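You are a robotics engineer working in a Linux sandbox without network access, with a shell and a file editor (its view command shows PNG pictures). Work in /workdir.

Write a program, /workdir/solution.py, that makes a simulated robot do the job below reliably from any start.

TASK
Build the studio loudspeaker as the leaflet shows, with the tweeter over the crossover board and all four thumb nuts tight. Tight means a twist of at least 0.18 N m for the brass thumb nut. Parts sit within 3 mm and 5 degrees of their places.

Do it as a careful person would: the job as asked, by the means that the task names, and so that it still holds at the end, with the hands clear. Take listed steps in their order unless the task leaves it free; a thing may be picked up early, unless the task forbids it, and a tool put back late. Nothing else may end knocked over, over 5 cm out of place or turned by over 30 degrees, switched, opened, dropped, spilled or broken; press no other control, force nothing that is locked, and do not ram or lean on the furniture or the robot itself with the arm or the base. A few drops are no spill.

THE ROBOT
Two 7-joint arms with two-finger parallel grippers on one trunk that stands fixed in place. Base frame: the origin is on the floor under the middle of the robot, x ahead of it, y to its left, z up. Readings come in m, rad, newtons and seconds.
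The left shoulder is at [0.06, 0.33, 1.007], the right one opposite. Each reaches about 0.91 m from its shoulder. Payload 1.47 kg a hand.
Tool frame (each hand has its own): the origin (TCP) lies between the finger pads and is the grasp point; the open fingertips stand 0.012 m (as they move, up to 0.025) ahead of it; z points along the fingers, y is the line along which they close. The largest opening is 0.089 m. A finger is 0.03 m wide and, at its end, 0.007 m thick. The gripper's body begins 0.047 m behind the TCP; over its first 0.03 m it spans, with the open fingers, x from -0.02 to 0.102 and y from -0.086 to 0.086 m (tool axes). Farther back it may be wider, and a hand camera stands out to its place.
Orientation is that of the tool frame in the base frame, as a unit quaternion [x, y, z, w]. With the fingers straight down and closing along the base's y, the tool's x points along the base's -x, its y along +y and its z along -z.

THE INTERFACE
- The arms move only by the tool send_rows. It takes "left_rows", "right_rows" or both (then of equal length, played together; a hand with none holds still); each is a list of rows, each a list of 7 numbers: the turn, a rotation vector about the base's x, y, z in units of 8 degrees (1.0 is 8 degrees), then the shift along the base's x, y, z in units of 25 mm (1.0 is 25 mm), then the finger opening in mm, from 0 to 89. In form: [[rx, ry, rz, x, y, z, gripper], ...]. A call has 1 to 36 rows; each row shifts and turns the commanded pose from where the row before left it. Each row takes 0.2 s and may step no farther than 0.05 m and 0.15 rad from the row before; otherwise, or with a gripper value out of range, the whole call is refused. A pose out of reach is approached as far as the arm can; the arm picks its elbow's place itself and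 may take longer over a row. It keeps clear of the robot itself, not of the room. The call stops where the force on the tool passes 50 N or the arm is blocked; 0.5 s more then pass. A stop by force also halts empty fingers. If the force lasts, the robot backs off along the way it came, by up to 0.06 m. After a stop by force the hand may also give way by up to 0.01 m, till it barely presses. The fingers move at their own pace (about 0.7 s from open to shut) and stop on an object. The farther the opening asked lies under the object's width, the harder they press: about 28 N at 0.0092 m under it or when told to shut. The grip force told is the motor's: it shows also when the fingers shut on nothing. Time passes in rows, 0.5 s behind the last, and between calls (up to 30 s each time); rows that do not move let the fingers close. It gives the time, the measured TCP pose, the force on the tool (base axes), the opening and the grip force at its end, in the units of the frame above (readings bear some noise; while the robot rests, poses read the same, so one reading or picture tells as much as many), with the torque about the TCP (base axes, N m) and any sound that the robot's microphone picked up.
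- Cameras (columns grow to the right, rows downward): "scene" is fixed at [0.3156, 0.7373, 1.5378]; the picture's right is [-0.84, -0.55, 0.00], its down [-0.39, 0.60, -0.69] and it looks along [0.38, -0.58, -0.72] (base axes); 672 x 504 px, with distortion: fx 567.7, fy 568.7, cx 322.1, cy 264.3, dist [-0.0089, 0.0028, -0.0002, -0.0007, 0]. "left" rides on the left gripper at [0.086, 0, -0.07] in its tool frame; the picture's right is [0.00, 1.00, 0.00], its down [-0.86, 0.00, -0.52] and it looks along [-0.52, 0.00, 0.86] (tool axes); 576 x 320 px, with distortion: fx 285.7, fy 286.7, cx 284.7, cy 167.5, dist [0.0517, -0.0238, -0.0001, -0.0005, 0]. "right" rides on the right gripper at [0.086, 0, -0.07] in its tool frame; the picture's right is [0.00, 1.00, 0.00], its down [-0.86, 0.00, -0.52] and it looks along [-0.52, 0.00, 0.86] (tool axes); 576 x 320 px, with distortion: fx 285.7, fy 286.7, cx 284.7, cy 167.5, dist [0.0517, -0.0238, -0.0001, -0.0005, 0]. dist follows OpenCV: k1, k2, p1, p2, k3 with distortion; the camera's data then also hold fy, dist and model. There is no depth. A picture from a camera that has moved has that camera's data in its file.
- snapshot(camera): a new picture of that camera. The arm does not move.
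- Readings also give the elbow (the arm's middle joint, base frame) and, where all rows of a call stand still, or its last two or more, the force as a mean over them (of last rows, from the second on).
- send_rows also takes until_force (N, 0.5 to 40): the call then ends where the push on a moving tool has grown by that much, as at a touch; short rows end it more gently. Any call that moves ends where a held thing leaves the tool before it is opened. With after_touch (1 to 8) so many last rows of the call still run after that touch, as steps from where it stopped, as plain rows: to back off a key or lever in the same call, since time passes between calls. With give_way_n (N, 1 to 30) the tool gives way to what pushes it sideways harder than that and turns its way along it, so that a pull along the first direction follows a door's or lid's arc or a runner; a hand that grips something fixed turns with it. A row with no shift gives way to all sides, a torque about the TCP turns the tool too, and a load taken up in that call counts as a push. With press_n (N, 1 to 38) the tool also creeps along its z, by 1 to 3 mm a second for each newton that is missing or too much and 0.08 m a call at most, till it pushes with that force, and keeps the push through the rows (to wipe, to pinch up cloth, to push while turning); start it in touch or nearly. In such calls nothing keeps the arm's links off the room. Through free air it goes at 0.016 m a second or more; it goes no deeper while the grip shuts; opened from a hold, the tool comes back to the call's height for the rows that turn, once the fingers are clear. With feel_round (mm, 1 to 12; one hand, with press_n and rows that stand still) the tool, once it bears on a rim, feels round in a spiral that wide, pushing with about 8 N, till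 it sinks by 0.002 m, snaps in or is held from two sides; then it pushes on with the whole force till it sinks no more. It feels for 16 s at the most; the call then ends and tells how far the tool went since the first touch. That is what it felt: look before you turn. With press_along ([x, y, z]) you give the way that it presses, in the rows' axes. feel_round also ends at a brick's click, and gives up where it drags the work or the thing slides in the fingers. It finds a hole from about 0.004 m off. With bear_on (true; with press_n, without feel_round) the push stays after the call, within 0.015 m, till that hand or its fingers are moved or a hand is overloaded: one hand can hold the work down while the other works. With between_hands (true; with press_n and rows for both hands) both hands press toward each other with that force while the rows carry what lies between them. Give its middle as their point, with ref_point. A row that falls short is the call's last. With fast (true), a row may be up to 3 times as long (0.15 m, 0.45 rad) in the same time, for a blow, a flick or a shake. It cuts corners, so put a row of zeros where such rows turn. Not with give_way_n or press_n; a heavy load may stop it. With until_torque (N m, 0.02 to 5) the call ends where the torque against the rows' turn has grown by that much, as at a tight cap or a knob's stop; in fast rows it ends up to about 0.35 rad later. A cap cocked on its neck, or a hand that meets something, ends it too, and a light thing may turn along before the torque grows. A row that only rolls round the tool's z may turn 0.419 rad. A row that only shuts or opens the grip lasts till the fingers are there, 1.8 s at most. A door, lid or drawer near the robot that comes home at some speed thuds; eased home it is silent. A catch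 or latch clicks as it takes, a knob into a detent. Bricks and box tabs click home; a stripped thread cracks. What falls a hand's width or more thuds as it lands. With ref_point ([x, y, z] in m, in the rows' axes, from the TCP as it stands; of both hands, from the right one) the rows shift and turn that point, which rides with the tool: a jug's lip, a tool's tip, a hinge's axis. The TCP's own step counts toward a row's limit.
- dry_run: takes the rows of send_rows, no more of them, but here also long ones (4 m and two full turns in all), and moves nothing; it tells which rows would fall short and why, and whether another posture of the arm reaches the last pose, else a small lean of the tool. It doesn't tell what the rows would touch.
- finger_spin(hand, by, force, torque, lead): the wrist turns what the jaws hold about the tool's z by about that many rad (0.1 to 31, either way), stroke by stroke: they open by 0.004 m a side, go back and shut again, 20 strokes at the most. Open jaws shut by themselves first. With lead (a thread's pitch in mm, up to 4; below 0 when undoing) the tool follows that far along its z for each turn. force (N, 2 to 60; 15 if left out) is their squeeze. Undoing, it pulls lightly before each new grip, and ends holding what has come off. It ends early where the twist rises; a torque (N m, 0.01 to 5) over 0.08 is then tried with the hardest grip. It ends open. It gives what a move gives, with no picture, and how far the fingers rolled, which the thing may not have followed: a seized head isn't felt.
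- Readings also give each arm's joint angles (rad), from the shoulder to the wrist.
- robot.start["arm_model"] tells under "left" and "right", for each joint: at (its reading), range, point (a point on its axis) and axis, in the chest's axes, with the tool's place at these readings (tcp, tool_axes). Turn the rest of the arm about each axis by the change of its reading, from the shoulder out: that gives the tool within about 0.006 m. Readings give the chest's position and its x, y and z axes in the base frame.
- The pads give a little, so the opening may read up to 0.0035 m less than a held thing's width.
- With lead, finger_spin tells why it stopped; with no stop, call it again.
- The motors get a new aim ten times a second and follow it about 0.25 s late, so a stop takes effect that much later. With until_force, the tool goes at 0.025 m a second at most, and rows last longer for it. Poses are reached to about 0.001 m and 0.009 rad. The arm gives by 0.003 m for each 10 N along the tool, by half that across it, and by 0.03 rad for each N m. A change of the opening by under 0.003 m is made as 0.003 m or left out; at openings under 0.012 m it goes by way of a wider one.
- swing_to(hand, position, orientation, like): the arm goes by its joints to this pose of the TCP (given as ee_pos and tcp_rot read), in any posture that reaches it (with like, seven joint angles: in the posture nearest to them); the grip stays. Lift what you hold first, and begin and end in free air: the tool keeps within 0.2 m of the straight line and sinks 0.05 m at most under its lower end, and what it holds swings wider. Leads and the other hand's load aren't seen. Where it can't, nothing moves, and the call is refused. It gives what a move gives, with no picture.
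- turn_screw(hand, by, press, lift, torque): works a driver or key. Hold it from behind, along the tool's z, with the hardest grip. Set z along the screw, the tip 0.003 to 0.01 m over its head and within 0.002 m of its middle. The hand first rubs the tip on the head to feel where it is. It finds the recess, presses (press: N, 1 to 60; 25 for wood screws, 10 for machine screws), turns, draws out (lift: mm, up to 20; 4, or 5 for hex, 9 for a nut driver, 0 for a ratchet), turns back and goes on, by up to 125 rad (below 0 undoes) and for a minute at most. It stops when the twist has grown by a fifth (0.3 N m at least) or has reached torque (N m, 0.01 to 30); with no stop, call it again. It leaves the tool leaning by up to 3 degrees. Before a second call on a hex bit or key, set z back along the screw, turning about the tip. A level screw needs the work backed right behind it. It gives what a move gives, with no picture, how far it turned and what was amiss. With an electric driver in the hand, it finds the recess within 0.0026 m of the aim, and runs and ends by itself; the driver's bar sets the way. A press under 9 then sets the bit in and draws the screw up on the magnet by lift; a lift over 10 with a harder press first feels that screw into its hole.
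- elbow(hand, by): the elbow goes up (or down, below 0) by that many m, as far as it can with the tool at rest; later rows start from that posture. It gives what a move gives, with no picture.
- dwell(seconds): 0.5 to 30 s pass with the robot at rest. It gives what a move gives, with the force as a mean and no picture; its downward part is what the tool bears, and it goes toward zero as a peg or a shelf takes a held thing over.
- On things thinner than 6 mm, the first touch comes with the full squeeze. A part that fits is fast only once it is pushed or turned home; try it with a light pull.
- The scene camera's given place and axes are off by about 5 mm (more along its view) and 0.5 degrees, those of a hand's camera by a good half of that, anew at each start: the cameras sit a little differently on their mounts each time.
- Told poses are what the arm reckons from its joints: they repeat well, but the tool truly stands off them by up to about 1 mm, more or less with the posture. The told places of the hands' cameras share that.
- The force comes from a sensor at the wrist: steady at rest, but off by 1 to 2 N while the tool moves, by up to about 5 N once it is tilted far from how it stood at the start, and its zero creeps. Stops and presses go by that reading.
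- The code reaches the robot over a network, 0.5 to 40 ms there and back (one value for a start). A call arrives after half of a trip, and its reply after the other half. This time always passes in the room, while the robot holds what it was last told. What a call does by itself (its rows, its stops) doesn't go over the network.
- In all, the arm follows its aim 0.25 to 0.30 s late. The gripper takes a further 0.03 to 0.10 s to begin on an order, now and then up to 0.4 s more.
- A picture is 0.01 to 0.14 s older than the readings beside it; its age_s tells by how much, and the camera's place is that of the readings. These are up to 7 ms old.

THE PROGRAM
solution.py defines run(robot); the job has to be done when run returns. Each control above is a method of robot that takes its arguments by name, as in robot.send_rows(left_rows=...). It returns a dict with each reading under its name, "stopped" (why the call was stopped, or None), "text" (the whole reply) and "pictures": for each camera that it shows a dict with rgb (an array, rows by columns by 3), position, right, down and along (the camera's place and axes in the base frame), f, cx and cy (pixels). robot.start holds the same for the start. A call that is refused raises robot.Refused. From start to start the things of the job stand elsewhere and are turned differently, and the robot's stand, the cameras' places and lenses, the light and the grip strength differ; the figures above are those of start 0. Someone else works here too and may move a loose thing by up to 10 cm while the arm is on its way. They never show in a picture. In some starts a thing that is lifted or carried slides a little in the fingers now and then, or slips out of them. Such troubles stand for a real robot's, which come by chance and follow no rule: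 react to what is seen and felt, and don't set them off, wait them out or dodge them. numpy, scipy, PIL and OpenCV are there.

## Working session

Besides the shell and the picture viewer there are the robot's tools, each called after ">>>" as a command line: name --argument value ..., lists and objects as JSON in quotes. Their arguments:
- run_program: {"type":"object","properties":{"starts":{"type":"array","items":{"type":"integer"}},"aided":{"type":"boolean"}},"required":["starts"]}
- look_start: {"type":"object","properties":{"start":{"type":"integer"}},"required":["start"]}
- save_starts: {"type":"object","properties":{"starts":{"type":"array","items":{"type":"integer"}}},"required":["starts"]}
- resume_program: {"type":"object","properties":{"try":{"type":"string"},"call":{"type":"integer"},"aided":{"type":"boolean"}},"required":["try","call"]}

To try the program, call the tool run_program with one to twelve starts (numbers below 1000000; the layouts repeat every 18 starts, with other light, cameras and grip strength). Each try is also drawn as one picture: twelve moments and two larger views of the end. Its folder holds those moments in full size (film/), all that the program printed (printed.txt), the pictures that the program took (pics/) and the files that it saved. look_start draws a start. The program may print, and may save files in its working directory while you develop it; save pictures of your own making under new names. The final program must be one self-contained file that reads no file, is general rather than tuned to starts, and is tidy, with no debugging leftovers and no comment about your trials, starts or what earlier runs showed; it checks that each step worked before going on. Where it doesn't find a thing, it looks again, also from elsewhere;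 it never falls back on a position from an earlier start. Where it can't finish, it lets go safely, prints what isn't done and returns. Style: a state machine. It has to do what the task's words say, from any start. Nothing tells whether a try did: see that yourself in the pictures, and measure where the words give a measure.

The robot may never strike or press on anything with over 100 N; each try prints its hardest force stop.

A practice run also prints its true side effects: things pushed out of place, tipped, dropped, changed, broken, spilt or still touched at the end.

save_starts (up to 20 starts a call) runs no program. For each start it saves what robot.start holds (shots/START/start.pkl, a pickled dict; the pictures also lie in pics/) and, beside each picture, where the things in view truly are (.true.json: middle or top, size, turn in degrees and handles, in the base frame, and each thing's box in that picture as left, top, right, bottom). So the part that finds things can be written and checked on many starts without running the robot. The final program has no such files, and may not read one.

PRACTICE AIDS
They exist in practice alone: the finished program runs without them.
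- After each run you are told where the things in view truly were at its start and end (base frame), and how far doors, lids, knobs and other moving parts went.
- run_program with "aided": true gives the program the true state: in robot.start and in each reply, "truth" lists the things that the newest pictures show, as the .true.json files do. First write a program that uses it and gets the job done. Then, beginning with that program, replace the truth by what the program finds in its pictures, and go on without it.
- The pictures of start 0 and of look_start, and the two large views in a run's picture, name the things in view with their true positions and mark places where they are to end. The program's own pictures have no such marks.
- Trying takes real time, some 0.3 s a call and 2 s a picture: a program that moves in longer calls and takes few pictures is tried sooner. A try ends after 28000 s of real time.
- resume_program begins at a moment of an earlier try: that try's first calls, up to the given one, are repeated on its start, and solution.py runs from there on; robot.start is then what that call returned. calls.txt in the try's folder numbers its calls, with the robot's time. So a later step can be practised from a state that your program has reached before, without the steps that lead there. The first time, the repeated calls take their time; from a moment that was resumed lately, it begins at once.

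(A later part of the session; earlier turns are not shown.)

```bash
cd /workdir && ls && ls /tmp/bash_jobs.1000/b45f9035f07e && cat /tmp/bash_jobs.1000/b45f9035f07e/rc 2>/dev/null; wc -l src/*.py dev/*.py; tail -n 30 my/o1.txt my/o2.txt; ps aux | grep t7 | head
```

```text
build.py
dev
my
pics
runs
shots
solution.py
src
start0
pid
stderr
stdout
waiter
   106 src/10_geometry.py
   302 src/12_parts.py
   179 src/20_hand.py
   257 src/30_vision.py
   137 src/40_bench.py
   322 src/50_plan.py
   476 src/60_job.py
    80 dev/base.py
    15 dev/explore1.py
    29 dev/explore2.py
    21 dev/explore3.py
    23 dev/explore4.py
    26 dev/gather.py
    23 dev/gather2.py
    20 dev/gather3.py
     9 dev/log.py
    49 dev/meas.py
    13 dev/mont.py
   100 dev/off.py
    12 dev/show.py
     5 dev/sub.py
    53 dev/trace.py
    52 dev/wrap.py
  2309 total
==> my/o1.txt <==
0 150s slide 0.616,-0.048 reach 10 | relay cross:l h4/0>h-0/0 e14 to(0.59,0.32,t0) | relay cross:l h-0/0>h-0/0 e14 to(0.59,0.32,t0) | relay cross:l h-0/0>h-0/0 e14 to(0.59,0.32,t0) | relay cross:l h-0/0>h-0/0 e14 to(0.59,0.32,t0) | relay cross:l h-0/0>h-0/0 e14 to(0.59,0.32,t0) | relay cross:l h-0/0>h-0/0 e14 to(0.59,0.32,t0) | relay cross:l h-0/0>h-0/0 e14 to(0.59,0.32,t0) | relay cross:l h-0/0>h-0/0 e14 to(0.59,0.32,t0) | relay cross:l h-0/0>h-0/0 e14 to(0.59,0.32,t0) | relay cross:l h-0/0>h-0/0 e14 to(0.59,0.32,t0) | relay cross:l h-0/0>h-0/0 e14 to(0.59,0.32,t0) | relay cross:l h-0/0>h-0/0 e14 to(0.59,0.32,t0) | relay cross:l h-0/0>h-0/0 e14 to(0.59,0.32,t0) | relay cross:l h-0/0>h-0/0 e14 to(0.59,0.32,t0) | relay cross:l h-0/0>h-0/0 e14 to(0.59,0.32,t0) | relay cross:l h-0/0>h-0/0 e14 to(0.59,0.32,t0) | relay cross:l h-0/0>h-0/0 e14 to(0.59,0.32,t0) | relay cross:l h-0/0>h-0/0 e14 to(0.59,0.32,t0) | relay cross:l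 h-0/0>h-0/0 e14 to(0.59,0.32,t0) | relay cross:l h-0/0>h-0/0 e14 to(0.59,0.32,t0) | relay cross:l h-0/0>h-0/0 e14 to(0.59,0.32,t0) | relay cross:l h-0/0>h-0/0 e14 to(0.59,0.32,t0) | relay cross:l h-0/0>h-0/0 e14 to(0.59,0.32,t0) | relay cross:l h-0/0>h-0/0 e14 to(0.59,0.32,t0) | relay cross:l h-0/0>h-0/0 e14 to(0.59,0.32,t0) | relay cross:l h-0/0>h-0/0 e14 to(0.59,0.32,t0) | relay cross:l h-0/0>h-0/0 e14 to(0.59,0.32,t0) | relay cross:l h-0/0>h-0/0 e14 to(0.59,0.32,t0)
1 85s relay bass :r h49/0>h15/0 e12 to(0.60,-0.21,t0) | relay thumb:l h-11/0>h-15/0 e14 to(0.50,0.26,t0) | relay thumb:r h41/0>h15/0 e14 to(0.50,-0.18,t0) | relay thumb:r h58/0>h30/0 e13 to(0.62,-0.09,t0) | slide 0.600,-0.040 reach 20 | relay cross:l h0/0>h-0/0 e14 to(0.57,0.33,t0) | relay cross:l h-0/0>h-0/0 e14 to(0.57,0.33,t0) | relay cross:l h0/0>h-0/0 e14 to(0.57,0.33,t0) | relay cross:l h-0/0>h-0/0 e14 to(0.57,0.33,t0) | relay cross:l h-0/0>h-0/0 e14 to(0.57,0.33,t0) | relay cross:l h-0/0>h-0/0 e14 to(0.57,0.33,t0) | relay cross:l h0/0>h0/0 e14 to(0.57,0.33,t0) | relay cross:l h0/0>h-0/0 e14 to(0.57,0.33,t0) | relay cross:l h-0/0>h0/0 e14 to(0.57,0.33,t0) | relay cross:l h0/0>h0/0 e14 to(0.57,0.33,t0) | relay cross:l h0/0>h-0/0 e14 to(0.57,0.33,t0) | relay cross:l h-0/0>h-0/0 e14 to(0.57,0.33,t0) | relay cross:l h0/0>h-0/0 e14 to(0.57,0.33,t0) | relay cross:l h-0/0>h-0/0 e14 to(0.57,0.33,t0) | relay cross:l h0/0>h0/0 e14 to(0.57,0.33,t0) | relay cross:l h0/0>h-0/0 e14 to(0.57,0.33,t0) | relay cross:l h-0/0>h-0/0 e14 to(0.57,0.33,t0) | relay cross:l h0/0>h-0/0 e14 to(0.57,0.33,t0) | relay cross:l h-0/0>h-0/0 e14 to(0.57,0.33,t0) | relay cross:l h0/0>h0/0 e14 to(0.57,0.33,t0) | relay cross:l h0/0>h-0/0 e14 to(0.57,0.33,t0) | relay cross:l h-0/0>h-0/0 e14 to(0.57,0.33,t0) | relay cross:l h0/0>h-0/0 e14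 to(0.57,0.33,t0) | relay cross:l h-0/0>h-0/0 e14 to(0.57,0.33,t0)

==> my/o2.txt <==
9 115s relay thumb:l h-162/0>h-30/0 e11 to(0.50,0.11,t0) | slide 0.632,-0.016 reach 7 | relay cross:l h-18/0>h-15/0 e14 to(0.57,0.18,t0) | relay cross:l h-15/0>h-15/0 e14 to(0.57,0.18,t0) | relay cross:l h-15/0>h-15/0 e14 to(0.57,0.18,t0) | relay cross:l h-15/0>h-15/0 e14 to(0.57,0.18,t0) | relay cross:l h-15/0>h-15/0 e14 to(0.57,0.18,t0) | relay cross:l h-15/0>h-15/0 e14 to(0.57,0.18,t0) | relay cross:l h-15/0>h-15/0 e14 to(0.57,0.18,t0) | relay cross:l h-15/0>h-15/0 e14 to(0.57,0.18,t0) | relay cross:l h-15/0>h-15/0 e14 to(0.57,0.18,t0) | relay cross:l h-15/0>h-15/0 e14 to(0.57,0.18,t0) | relay cross:l h-15/0>h-15/0 e14 to(0.57,0.18,t0) | relay cross:l h-15/0>h-15/0 e14 to(0.57,0.18,t0) | relay cross:l h-15/0>h-15/0 e14 to(0.57,0.18,t0) | relay cross:l h-15/0>h-15/0 e14 to(0.57,0.18,t0) | relay cross:l h-15/0>h-15/0 e14 to(0.57,0.18,t0) | relay cross:l h-15/0>h-15/0 e14 to(0.57,0.18,t0) | relay cross:l h-15/0>h-15/0 e14 to(0.57,0.18,t0) | relay cross:l h-15/0>h-15/0 e14 to(0.57,0.18,t0) | relay cross:l h-15/0>h-15/0 e14 to(0.57,0.18,t0) | relay cross:l h-15/0>h-15/0 e14 to(0.57,0.18,t0) | relay cross:l h-15/0>h-15/0 e14 to(0.57,0.18,t0) | relay cross:l h-15/0>h-15/0 e14 to(0.57,0.18,t0) | relay cross:l h-15/0>h-15/0 e14 to(0.57,0.18,t0) | relay cross:l h-15/0>h-15/0 e14 to(0.57,0.18,t0) | relay cross:l h-15/0>h-15/0 e14 to(0.57,0.18,t0) | relay cross:l h-15/0>h-15/0 e14 to(0.57,0.18,t0) | relay cross:l h-15/0>h-15/0 e14 to(0.57,0.18,t0)
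10 88s relay thumb:r h-13/0>h-15/0 e13 to(0.53,-0.47,t0) | relay thumb:r h28/0>h45/0 e14 to(0.50,0.04,t0) | relay thumb:r h45/0>h-15/0 e14 to(0.60,-0.50,t0) | slide 0.608,-0.048 reach 20 | relay thumb:r h12/24>h-15/24 e6 to(0.62,0.06,t0) | relay cross:r h46/0>h45/0 e14 to(0.54,0.13,t0) | relay cross:r h45/0>h45/0 e14 to(0.54,0.13,t0) | relay cross:r h45/0>h45/0 e14 to(0.54,0.13,t0) | relay cross:r h45/0>h45/0 e14 to(0.54,0.13,t0) | relay cross:r h45/0>h45/0 e14 to(0.54,0.13,t0) | relay cross:r h45/0>h45/0 e14 to(0.54,0.13,t0) | relay cross:r h45/0>h45/0 e14 to(0.54,0.13,t0) | relay cross:r h45/0>h45/0 e14 to(0.54,0.13,t0) | relay cross:r h45/0>h45/0 e14 to(0.54,0.13,t0) | relay cross:r h45/0>h45/0 e14 to(0.54,0.13,t0) | relay cross:r h45/0>h45/0 e14 to(0.54,0.13,t0) | relay cross:r h45/0>h45/0 e14 to(0.54,0.13,t0) | relay cross:r h45/0>h45/0 e14 to(0.54,0.13,t0) | relay cross:r h45/0>h45/0 e14 to(0.54,0.13,t0) | relay cross:r h45/0>h45/0 e14 to(0.54,0.13,t0) | relay cross:r h45/0>h45/0 e14 to(0.54,0.13,t0) | relay cross:r h45/0>h45/0 e14 to(0.54,0.13,t0) | relay cross:r h45/0>h45/0 e14 to(0.54,0.13,t0) | relay cross:r h45/0>h45/0 e14 to(0.54,0.13,t0) | relay cross:r h45/0>h45/0 e14 to(0.54,0.13,t0) | relay cross:r h45/0>h45/0 e14 to(0.54,0.13,t0) | relay cross:r h45/0>h45/0 e14 to(0.54,0.13,t0) | relay cross:r h45/0>h45/0 e14 to(0.54,0.13,t0) | relay cross:r h45/0>h45/0 e14 to(0.54,0.13,t0)
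11 148s relay bass :r h45/8>h-0/8 e12 to(0.52,-0.32,t0) | relay thumb:r h-9/0>h15/0 e13 to(0.62,-0.19,t0) | relay thumb:r h55/0>h30/0 e14 to(0.50,0.01,t0) | slide 0.632,-0.016 reach 22 | relay cross:l h-15/0>h-15/0 e14 to(0.57,0.23,t0) | relay cross:l h-15/0>h-15/0 e14 to(0.57,0.23,t0) | relay cross:l h-15/0>h-15/0 e14 to(0.57,0.23,t0) | relay cross:l h-15/0>h-15/0 e14 to(0.57,0.23,t0) | relay cross:l h-15/0>h-15/0 e14 to(0.57,0.23,t0) | relay cross:l h-15/0>h-15/0 e14 to(0.57,0.23,t0) | relay cross:l h-15/0>h-15/0 e14 to(0.57,0.23,t0) | relay cross:l h-15/0>h-15/0 e14 to(0.57,0.23,t0) | relay cross:l h-15/0>h-15/0 e14 to(0.57,0.23,t0) | relay cross:l h-15/0>h-15/0 e14 to(0.57,0.23,t0) | relay cross:l h-15/0>h-15/0 e14 to(0.57,0.23,t0) | relay cross:l h-15/0>h-15/0 e14 to(0.57,0.23,t0) | relay cross:l h-15/0>h-15/0 e14 to(0.57,0.23,t0) | relay cross:l h-15/0>h-15/0 e14 to(0.57,0.23,t0) | relay cross:l h-15/0>h-15/0 e14 to(0.57,0.23,t0) | relay cross:l h-15/0>h-15/0 e14 to(0.57,0.23,t0) | relay cross:l h-15/0>h-15/0 e14 to(0.57,0.23,t0) | relay cross:l h-15/0>h-15/0 e14 to(0.57,0.23,t0) | relay cross:l h-15/0>h-15/0 e14 to(0.57,0.23,t0) | relay cross:l h-15/0>h-15/0 e14 to(0.57,0.23,t0) | relay cross:l h-15/0>h-15/0 e14 to(0.57,0.23,t0) | relay cross:l h-15/0>h-15/0 e14 to(0.57,0.23,t0) | relay cross:l h-15/0>h-15/0 e14 to(0.57,0.23,t0) | relay cross:l h-15/0>h-15/0 e14 to(0.57,0.23,t0) | relay cross:l h-15/0>h-15/0 e14 to(0.57,0.23,t0)
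12 120s relay bass :r h155/0>h15/0 e11 to(0.60,-0.25,t0) | relay thumb:l h-163/0>h-45/0 e11 to(0.50,-0.01,t0) | relay thumb:r h69/0>h-15/0 e13 to(0.52,-0.40,t0) | slide 0.632,-0.016 reach 22 | relay cross:l h-13/0>h-15/0 e14 to(0.54,0.23,t0) | relay cross:l h-15/0>h-15/0 e14 to(0.54,0.23,t0) | relay cross:l h-15/0>h-15/0 e14 to(0.54,0.23,t0) | relay cross:l h-15/0>h-15/0 e14 to(0.54,0.23,t0) | relay cross:l h-15/0>h-15/0 e14 to(0.54,0.23,t0) | relay cross:l h-15/0>h-15/0 e14 to(0.54,0.23,t0) | relay cross:l h-15/0>h-15/0 e14 to(0.54,0.23,t0) | relay cross:l h-15/0>h-15/0 e14 to(0.54,0.23,t0) | relay cross:l h-15/0>h-15/0 e14 to(0.54,0.23,t0) | relay cross:l h-15/0>h-15/0 e14 to(0.54,0.23,t0) | relay cross:l h-15/0>h-15/0 e14 to(0.54,0.23,t0) | relay cross:l h-15/0>h-15/0 e14 to(0.54,0.23,t0) | relay cross:l h-15/0>h-15/0 e14 to(0.54,0.23,t0) | relay cross:l h-15/0>h-15/0 e14 to(0.54,0.23,t0) | relay cross:l h-15/0>h-15/0 e14 to(0.54,0.23,t0) | relay cross:l h-15/0>h-15/0 e14 to(0.54,0.23,t0) | relay cross:l h-15/0>h-15/0 e14 to(0.54,0.23,t0) | relay cross:l h-15/0>h-15/0 e14 to(0.54,0.23,t0) | relay cross:l h-15/0>h-15/0 e14 to(0.54,0.23,t0) | relay cross:l h-15/0>h-15/0 e14 to(0.54,0.23,t0) | relay cross:l h-15/0>h-15/0 e14 to(0.54,0.23,t0) | relay cross:l h-15/0>h-15/0 e14 to(0.54,0.23,t0) | relay cross:l h-15/0>h-15/0 e14 to(0.54,0.23,t0) | relay cross:l h-15/0>h-15/0 e14 to(0.54,0.23,t0) | relay cross:l h-15/0>h-15/0 e14 to(0.54,0.23,t0)
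13 110s relay bass :r h32/0>h15/0 e14 to(0.52,-0.25,t0) | relay thumb:r h44/8>h15/8 e11 to(0.60,-0.21,t0) | slide 0.608,-0.048 reach 17 | relay cross:l h4/0>h-0/0 e14 to(0.59,0.32,t0) | relay cross:l h-0/0>h-0/0 e14 to(0.59,0.32,t0) | relay cross:l h-0/0>h-0/0 e14 to(0.59,0.32,t0) | relay cross:l h-0/0>h-0/0 e14 to(0.59,0.32,t0) | relay cross:l h-0/0>h-0/0 e14 to(0.59,0.32,t0) | relay cross:l h-0/0>h-0/0 e14 to(0.59,0.32,t0) | relay cross:l h-0/0>h-0/0 e14 to(0.59,0.32,t0) | relay cross:l h-0/0>h-0/0 e14 to(0.59,0.32,t0) | relay cross:l h-0/0>h-0/0 e14 to(0.59,0.32,t0) | relay cross:l h-0/0>h-0/0 e14 to(0.59,0.32,t0) | relay cross:l h-0/0>h-0/0 e14 to(0.59,0.32,t0) | relay cross:l h-0/0>h-0/0 e14 to(0.59,0.32,t0) | relay cross:l h-0/0>h-0/0 e14 to(0.59,0.32,t0) | relay cross:l h-0/0>h-0/0 e14 to(0.59,0.32,t0) | relay cross:l h-0/0>h-0/0 e14 to(0.59,0.32,t0) | relay cross:l h-0/0>h-0/0 e14 to(0.59,0.32,t0) | relay cross:l h-0/0>h-0/0 e14 to(0.59,0.32,t0) | relay cross:l h-0/0>h-0/0 e14 to(0.59,0.32,t0) | relay cross:l h-0/0>h-0/0 e14 to(0.59,0.32,t0) | relay cross:l h-0/0>h-0/0 e14 to(0.59,0.32,t0) | relay cross:l h-0/0>h-0/0 e14 to(0.59,0.32,t0) | relay cross:l h-0/0>h-0/0 e14 to(0.59,0.32,t0) | relay cross:l h-0/0>h-0/0 e14 to(0.59,0.32,t0) | relay cross:l h-0/0>h-0/0 e14 to(0.59,0.32,t0) | relay cross:l h-0/0>h-0/0 e14 to(0.59,0.32,t0) | relay cross:l h-0/0>h-0/0 e14 to(0.59,0.32,t0)
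agent     5394  0.0  0.0   4320  2656 ?        S    04:14   0:00 grep t7
```

```bash
cd /workdir && cat src/10_geometry.py src/12_parts.py
```

```text
from dataclasses import dataclass, replace
from enum import Enum, auto
from functools import cached_property, lru_cache
from itertools import product

import cv2
import numpy as np
from scipy.spatial.transform import Rotation

MM = 0.001
DEG = np.pi / 180
UP = np.array([0.0, 0.0, 1.0])


class Trouble(Exception):
    """A step did not work out; the state machine decides what follows."""


def first(options):
    return next(filter(None, options), None)


# ------------------------------------------------------------------ geometry

def turn(vector):
    return Rotation.from_rotvec(vector).as_matrix()


def turn_vector(matrix):
    return Rotation.from_matrix(matrix).as_rotvec()


def wrap(angle, period=2 * np.pi):
    return (angle + period / 2) % period - period / 2


def bearing(vector):
    return np.arctan2(vector[1], vector[0])


def level(angle):
    return np.array([np.cos(angle), np.sin(angle), 0.0])


def norm(vector):
    return np.linalg.norm(vector, axis=-1)


@dataclass(frozen=True, eq=False)
class Pose:
    p: np.ndarray
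    R: np.ndarray

    @staticmethod
    def flat(x, y, z, yaw=0.0):
        return Pose(np.array([x, y, z], float), turn(yaw * UP))

    def __matmul__(self, other):
        R = self.R @ other.R
        return Pose(self.p + self.R @ other.p, 1.5 * R - 0.5 * R @ R.T @ R)    # rounding errors must not pile up

    def inverse(self):
        return Pose(-self.R.T @ self.p, self.R.T)

    def apply(self, points):
        return np.asarray(points) @ self.R.T + self.p

    def local(self, points):
        return (np.asarray(points) - self.p) @ self.R

    def shifted(self, shift):
        return Pose(self.p + shift, self.R)

    def raised(self, height):
        return self.shifted(height * UP)

    def at_height(self, z):
        return self.raised(z - self.p[2])

    def nudged(self, change):
        """Shifted and turned about its own origin, both in the parent's axes."""
        return Pose(self.p + change[:3], turn(change[3:]) @ self.R)

    @property
    def yaw(self):
        return bearing(self.R[:, 0])

    @property
    def tilt(self):
        return np.arccos(np.clip(self.R[2, 2], -1, 1))


UPRIGHT = Pose.flat(0, 0, 0)
FINGERS_DOWN = np.diag([1.0, -1.0, -1.0])


def attitude(heading, lean=0.0, toward=0.0):
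    """Tool axes with the camera on the side `heading` and the fingers leaning `toward`."""
    return turn(lean * level(toward - np.pi / 2)) @ turn(heading * UP) @ FINGERS_DOWN


def split_attitude(R):
    """The heading and the lean (as a turn vector) that make up these tool axes."""
    axis = np.cross(-UP, R[:, 2])
    lean = axis / max(norm(axis), 1e-9) * np.arctan2(norm(axis), -R[2, 2])
    return bearing((turn(-lean) @ R)[:, 0]), lean


# ------------------------------------------------------------ shapes of things

@dataclass(frozen=True)
class Solid:
    """An upright box (half sizes hx, hy) or cylinder (radius r), in metres."""
    x: float
    y: float
    z0: float
    z1: float
    hx: float = 0.0
    hy: float = 0.0
    r: float = 0.0

    def side_distance(self, points):
        out = np.abs(points[..., :2] - (self.x, self.y)) - (self.hx, self.hy)
        return norm(np.maximum(out, 0)) + np.minimum(out.max(-1), 0) - self.r

    def distance(self, points):
        """Signed distance to the solid with all that lies under it."""
        side, over = self.side_distance(points), points[..., 2] - self.z1
        return np.hypot(np.maximum(side, 0), np.maximum(over, 0)) + np.minimum(np.maximum(side, over), 0)

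    def crossing(self, eye, points, grow):
        """Where each sight line enters and leaves the solid: 0 is the eye and 1 the point."""
        start, way = eye - (self.x, self.y, (self.z0 + self.z1) / 2), points - eye + 1e-12
        half = np.array([self.hx + self.r, self.hy + self.r, (self.z1 - self.z0) / 2]) + grow
        bounds = np.stack([(-half - start) / way, (half - start) / way])
        enter, leave = bounds.min(0).max(-1), bounds.max(0).min(-1)
        if self.r:
            square = (way[..., :2] ** 2).sum(-1)
            middle = -(way[..., :2] @ start[:2]) / square
            spread = np.sqrt(np.maximum(middle ** 2 - (start[:2] @ start[:2] - half[0] ** 2) / square, 0))
            enter, leave = np.maximum(enter, middle - spread), np.minimum(leave, middle + spread)
        return enter, leave

    def rims(self):
        if self.r:
            return np.vstack([circle_edge(self.x, self.y, z, self.r) for z in (self.z0, self.z1)])
        return np.vstack([box_edge(self.x, self.y, z, self.hx, self.hy) for z in (self.z0, self.z1)])

    def flanks(self, eye):
        """The upright lines that can bound the solid in a picture taken from `eye`."""
        if self.r:
            sight = eye[:2] - (self.x, self.y)
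            aside = np.arccos(min(self.r / norm(sight), 1.0))
            feet = [self.r * level(bearing(sight) + s * aside)[:2] for s in (-1, 1)]
        else:
            feet = [(a * self.hx, b * self.hy) for a in (-1, 1) for b in (-1, 1)]
        return np.vstack([line_edge((self.x + x, self.y + y, self.z0), (self.x + x, self.y + y, self.z1))
                          for x, y in feet])

    def skin(self, spacing=6 * MM):
        """Points all over the solid's surface."""
        if self.r:
            heights = np.linspace(self.z0, self.z1, 2 + int((self.z1 - self.z0) / spacing))
            return np.vstack([circle_edge(self.x, self.y, z, self.r)[:, :3] for z in heights])
        spans = [(self.x - self.hx, self.x + self.hx), (self.y - self.hy, self.y + self.hy), (self.z0, self.z1)]
        grid = np.stack(np.meshgrid(*[np.linspace(a, b, 2 + int((b - a) / spacing)) for a, b in spans]), -1)
        outer = np.ones(grid.shape[:3], bool)
        outer[1:-1, 1:-1, 1:-1] = False
        return grid[outer]


def line_edge(a, b):
    """Edge samples: rows of point and tangent."""
    a, b = np.array(a), np.array(b)
    count = int(np.clip(norm(b - a) / (2.5 * MM), 1, 64))
    along = (np.arange(count)[:, None] + 1) / (count + 1)
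    return np.hstack([a + along * (b - a), np.tile((b - a) / norm(b - a), (count, 1))])


def circle_edge(x, y, z, r):
    angle = np.linspace(0, 2 * np.pi, int(np.clip(r / (0.4 * MM), 14, 64)), endpoint=False)
    cos, sin = np.cos(angle), np.sin(angle)
    return np.stack([x + r * cos, y + r * sin, z + 0 * cos, -sin, cos, 0 * cos], 1)


def box_edge(x, y, z, hx, hy):
    corners = [(x - hx, y - hy, z), (x + hx, y - hy, z), (x + hx, y + hy, z), (x - hx, y + hy, z)]
    return np.vstack([line_edge(corners[i - 1], corners[i]) for i in range(4)])


# The five helpers below take millimetres.

def drum(r, z0, z1, x=0, y=0):
    return Solid(x * MM, y * MM, z0 * MM, z1 * MM, r=r * MM)


def slab(hx, hy, z0, z1, x=0, y=0):
    return Solid(x * MM, y * MM, z0 * MM, z1 * MM, hx * MM, hy * MM)


def ring(r, z, x=0, y=0):
    return circle_edge(x * MM, y * MM, z * MM, r * MM)


def frame(hx, hy, z, x=0, y=0):
    return box_edge(x * MM, y * MM, z * MM, hx * MM, hy * MM)


def place(x, y, z):
    return Pose.flat(x * MM, y * MM, z * MM)


@dataclass(frozen=True)
class Patch:
    """A region of a thing, at one height, that has a colour or lacks it."""
    colour: str
    z: float
    inside: tuple
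    outside: tuple = ()
    present: bool = True


@dataclass(frozen=True, eq=False)
class Grip:
    """A way to pinch a thing."""
    width: float
    pose: Pose                   # midway between the pads; the fingers close across its z and come down it
    headings: tuple = ()         # the ways that the hand may face about that z; none for any
    ledge: float = 0.007         # how far past the pads' middle the corners of the fingers may go
    play: float = 0.016          # how much wider the fingers come in


@dataclass(frozen=True, eq=False)
class Kind:
    """A sort of thing. Its origin is the middle of its foot."""
    name: str
    solids: tuple
    marks: tuple = ()            # sharp edges on its faces
    sunk_marks: tuple = ()       # the same in shallow hollows of its top
    walls: tuple = ()            # the upper edges of walls that go down to its foot, with the thing on their left
    outline: tuple = None        # the solids whose outline is fitted too, if not all of them
    blur: float = 1.0            # how loosely its edges tell its place
    patches: tuple = ()
    symmetry: float = 0.0        # the turn after which it looks the same; 0 for round things
    tilts: tuple = (0,)          # in degrees, at which it can lie on a level surface
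    grips: tuple = ()            # it is fitted with the first of them
    most_slant: float = 26       # in degrees, of the fingers against it while it is fitted
    seat: Pose = None            # its place in the cabinet
    entry: float = 0.0           # how far over its place it can first touch
    let_go: tuple = (-3, 4)      # the least and the greatest height over its place, in mm, at which it is let go

    @property
    def height(self):
        return max(s.z1 for s in self.solids)

    @property
    def radius(self):
        return max(np.hypot(abs(s.x) + s.hx, abs(s.y) + s.hy) + s.r for s in self.solids)

    @property
    def middle(self):
        """The point on its axis at the height at which it is gripped."""
        return UP * (self.grips[0].pose.p[2] if self.grips else 0)

    @cached_property
    def rims(self):
        return np.vstack([solid.rims()[:, :3] for solid in self.solids])

    def stood(self, R):
        """The pose at which it stands, turned by R, on the level of the origin and with its middle over that."""
        return Pose(np.r_[-(R @ self.middle)[:2], -(self.rims @ R[2]).min()], R)

    @cached_property
    def rests(self):
        """The ways in which it can lie on a level surface."""
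        return [self.stood(turn(yaw * DEG * UP) @ turn((0, tilt * DEG, 0))) for tilt in self.tilts
                for yaw in range(0, 360, 30 if tilt % 180 else 180 if self.symmetry == np.pi else 360)]


STUDS = [(x, y) for x in (56, -56) for y in (96, -96)]
WOOFER_HOLE, TWEETER_HOLE, PORT_HOLE = (0, 38), (23, -56), (-33, -56)
BRIDGE = np.subtract(TWEETER_HOLE, WOOFER_HOLE)
FINGER_HALF_WIDTH, PAD_DEPTH = 15, 5 * MM
LENGTHWAYS, CROSSWAYS = np.array([0, np.pi]), np.array([0.5, -0.5]) * np.pi
ON_ITS_SIDE, UPSIDE_DOWN = (Pose(np.zeros(3), turn((0, tilt, 0))) for tilt in (np.pi / 2, np.pi))


def plate_kind(name, colour, thickness, radii, z, **more):
    """A plate is held by the bridge between its woofer and tweeter holes, which is near its middle."""
    holes = list(zip(radii, (WOOFER_HOLE, TWEETER_HOLE, PORT_HOLE)))
    near, far = (np.sqrt(r ** 2 - FINGER_HALF_WIDTH ** 2) for r in radii[:2])
    width = norm(BRIDGE) - near - far
    x, y = WOOFER_HOLE + BRIDGE / norm(BRIDGE) * (near + width / 2)
    top = thickness * MM
    return Kind(
        name, (slab(70, 110, 0, thickness),), outline=(), symmetry=2 * np.pi,
        marks=tuple(ring(3.6, thickness, *at) for at in STUDS),
        walls=(frame(70, 110, thickness), *(ring(r, thickness, *at) * (1, 1, 1, -1, -1, -1) for r, at in holes)),
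        patches=(Patch(colour, top, (slab(67, 107, 0, 0),), tuple(drum(r + 3, 0, 0, *at) for r, at in holes)),
                 Patch(colour, top, tuple(drum(r - 5, 0, 0, *at) for r, at in holes[:1]), present=False),
                 Patch(colour, top, tuple(drum(r - 8, 0, 0, *at) for r, at in holes[1:]), present=False),
                 Patch(colour, top, (slab(82, 122, 0, 0),), (slab(75, 115, 0, 0),), present=False)),
        seat=place(0, 0, z), entry=(124 - z) * MM,
        grips=(Grip(width * MM, place(x, y, 3), tuple(bearing(BRIDGE) + CROSSWAYS), ledge=0.009, play=0.006),), **more)


def band(colour, z, inner, outer, present=True):
    return Patch(colour, z * MM, (drum(outer, 0, 0),), (drum(inner, 0, 0),) if inner else (), present)


KIT_BOARD = Kind(
    "kit board", marks=(frame(175, 450, 0),), outline=(), symmetry=np.pi,
    solids=(slab(175, 450, -12, 0), drum(11, 0, 14, -92, 110), drum(39, 0, 9, -90, 340),
            *(slab(52, 5, 0, 16, 80, y) for y in (-367, -183, 183, 367))),
    patches=(Patch("board", 0, (slab(170, 445, 0, 0),), (slab(200, 395, 0, 0, x=190),)),
             Patch("board", 0, (slab(195, 470, 0, 0),), (slab(180, 455, 0, 0),), present=False)))
TABLE = slab(2000, 2000, -40, -12)
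STUD_SOLIDS = tuple(drum(3, 86, 123, *at) for at in STUDS)
CABINET_BULK = slab(70, 110, 0, 124)
CABINET = Kind(
    "cabinet", symmetry=np.pi, outline=STUD_SOLIDS,
    solids=(slab(70, 110, 0, 12), *(slab(6, 110, 0, 86, x=x) for x in (-64, 64)),
            *(slab(70, 6, 0, 86, y=y) for y in (-104, 104)), *STUD_SOLIDS,
            *(slab(5, 5, 0, 85, x, y) for x in (-53, 53) for y in (-93, 93))),
    marks=(frame(69.8, 109.8, 86), frame(58.4, 98.2, 86), frame(55.1, 34.6, 20, y=44), frame(51.2, 29.4, 20, y=44)),
    patches=(Patch("wood", 0.086, (slab(68, 108, 0, 0),), (slab(50, 90, 0, 0),)),
             Patch("wood", 0.086, (slab(82, 122, 0, 0),), (slab(72, 112, 0, 0),), present=False)),
    grips=(Grip(0.012, place(-64, 0, 63), tuple(CROSSWAYS), play=0.02),))
BLOCK = Kind(
    "damping block", (slab(49.7, 27.7, 1.5, 28.5), slab(48.2, 26.2, 0, 30)), blur=6, symmetry=np.pi,
    seat=place(0, 44, 12), entry=0.008, let_go=(3, 6), most_slant=10,
    patches=(Patch("white", 0.030, (slab(47, 25, 0, 0),)),
             Patch("white", 0.030, (slab(62, 40, 0, 0),), (slab(53, 31, 0, 0),), present=False)),
    grips=(Grip(0.056, place(0, 0, 26), tuple(LENGTHWAYS), ledge=0.012),))
CAPACITORS = tuple(slab(19.2, 4.5, 3, 11, y=y) for y in (-24.5, 24.5))
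CROSSOVER = Kind(
    "crossover board", (slab(43, 32, 0, 3), drum(16.9, 3, 34), *CAPACITORS), symmetry=np.pi,
    seat=place(0, -52, 12), entry=0.012,
    marks=(ring(3.6, 3, x=34), ring(3.6, 3, x=-34), ring(16.9, 34)),
    patches=(Patch("circuit", 0.003, tuple(slab(8, 28, 0, 0, x=x) for x in (-32, 32))),
             Patch("brass", 0.010, CAPACITORS), band("dark", 34, 0, 13)),
    grips=(Grip(0.034, place(0, 0, 24), ledge=0.010),))
BAFFLE = plate_kind("baffle board", "wood", 12, (44.3, 21.7, 16.7), 86)
FACE_PLATE = plate_kind("face plate", "white", 8, (46.8, 24, 18), 101, let_go=(10.5, 17.5))
WOOFER = Kind(
    "woofer", (drum(30, 0, 14), drum(43.5, 31, 40.5), drum(51.9, 40.5, 43), drum(10, 30, 55), drum(4, 55, 64)),
    sunk_marks=(ring(35.9, 42.5),), seat=place(*WOOFER_HOLE, 58), entry=0.040,
    patches=(band("brass", 40, 22, 33), band("dark", 43, 39, 50)),
    tilts=(0, 62, 156), grips=(Grip(0.0215, place(0, 0, 49), ledge=0.005), Grip(0.060, place(0, 0, 7) @ UPSIDE_DOWN)))
TWEETER = Kind(
    "tweeter", (drum(20.1, 0, 20.5), drum(27.8, 20.5, 23), drum(22.7, 23, 35)),
    seat=place(*TWEETER_HOLE, 78), entry=0.020,
    patches=(band("dark", 32, 13, 24), band("dark", 29, 0, 6, False), band("dark", 25, 35, 41, False)),
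    tilts=(0, 69, 180), grips=(Grip(0.046, place(0, 0, 31), ledge=0.006), Grip(0.0405, place(0, 0, 7) @ UPSIDE_DOWN, ledge=0.012)))
PORT = Kind(
    "bass port tube", (drum(15.9, 0, 43), drum(21, 43, 44.5), drum(16.6, 44.5, 57)),
    marks=(ring(16.4, 57),), sunk_marks=(ring(13, 55),), seat=place(*PORT_HOLE, 56), entry=0.042,
    patches=(band("slate", 56, 13.5, 17), band("black", 56, 0, 11), band("black", 46, 26, 32, False)),
    tilts=(0, 83, 180), grips=(Grip(0.034, place(0, 0, 53.5)), Grip(0.032, place(0, 0, 20) @ UPSIDE_DOWN, ledge=0.021)))
NUT = Kind(
    "thumb nut", (drum(7.5, 0, 6.3), drum(12.5, 6.3, 18)), marks=(ring(3.25, 18), ring(3.25, 0)),
    patches=(band("brass", 15, 4, 10), band("brass", 15, 19, 23, False)),
    entry=0.015, let_go=(2.5, 9.5), most_slant=3, tilts=(0, 90, 180),
    grips=(Grip(0.025, place(0, 0, 12), ledge=np.inf), Grip(0.018, place(0, 0, 9) @ ON_ITS_SIDE, tuple(CROSSWAYS), np.inf)))
THREAD_PITCH, THREAD_LENGTH = 1.0 * MM, 5.7 * MM
NUT_SEATS = [place(*at, 109) for at in STUDS]
PLATES = (BAFFLE, FACE_PLATE)
LEAFLET_ORDER = (BLOCK, CROSSOVER, BAFFLE, WOOFER, TWEETER, PORT, FACE_PLATE, NUT, NUT, NUT, NUT)


@dataclass(eq=False)
class Thing:
    kind: Kind
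    pose: Pose = None            # None while it is not known where it lies
    seat: Pose = None            # where it sits in the cabinet, once it does
    last_seen: np.ndarray = None
    gap: float = 0.0             # how far a nut on its stud still stands over its seat
    slips: int = 0               # how often the fingers have turned it without the twist rising enough
    failed: tuple = ()           # the tool's axes in the grasps that did not work

    @property
    def middle(self):
        return self.pose.apply(self.kind.middle)

    def covers(self, point):
        pose, solids = self.body()
        return any(solid.side_distance(pose.local(point)) < 0 for solid in solids)

    def body(self):
        """A pose with upright solids that hold the thing."""
        if self.pose.tilt < 20 * DEG:
            return self.pose, self.kind.solids
        level_pose = Pose.flat(*self.pose.p, bearing(self.pose.R[:, 2]))
        rims = level_pose.local(self.pose.apply(self.kind.rims)) / MM
        low, high = rims.min(0), rims.max(0)
        return level_pose, (slab(*(high - low)[:2] / 2, low[2], high[2], *(high + low)[:2] / 2),)


def hand_solids(opening):
    """The gripper with its camera as boxes in the tool frame, the fingers first."""
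    half, tip = opening / 2 / MM, tip_ahead(opening) / MM
    knuckle = 57 - 0.3 * half
    steps = [(10, 7, 5, 0), (15, 7, 17, 5), (15, 12, 40, 17), (12, 0.43 * knuckle, 47, 40),
             (12, 0.6 * knuckle, 53, 47), (12, 0.8 * knuckle, 60, 53), (8, knuckle, 90, 60)]
    fingers = [slab(hx, thick / 2, tip - back, tip - front, y=side * (half + thick / 2))
               for hx, thick, back, front in steps for side in (-1, 1)]
    return (*fingers, slab(25, 50, -77, -47, x=4), slab(38, 54, -150, -77),
            slab(16, 18, -100, -55, x=86), slab(18, 18, -125, -80, x=-39))
```

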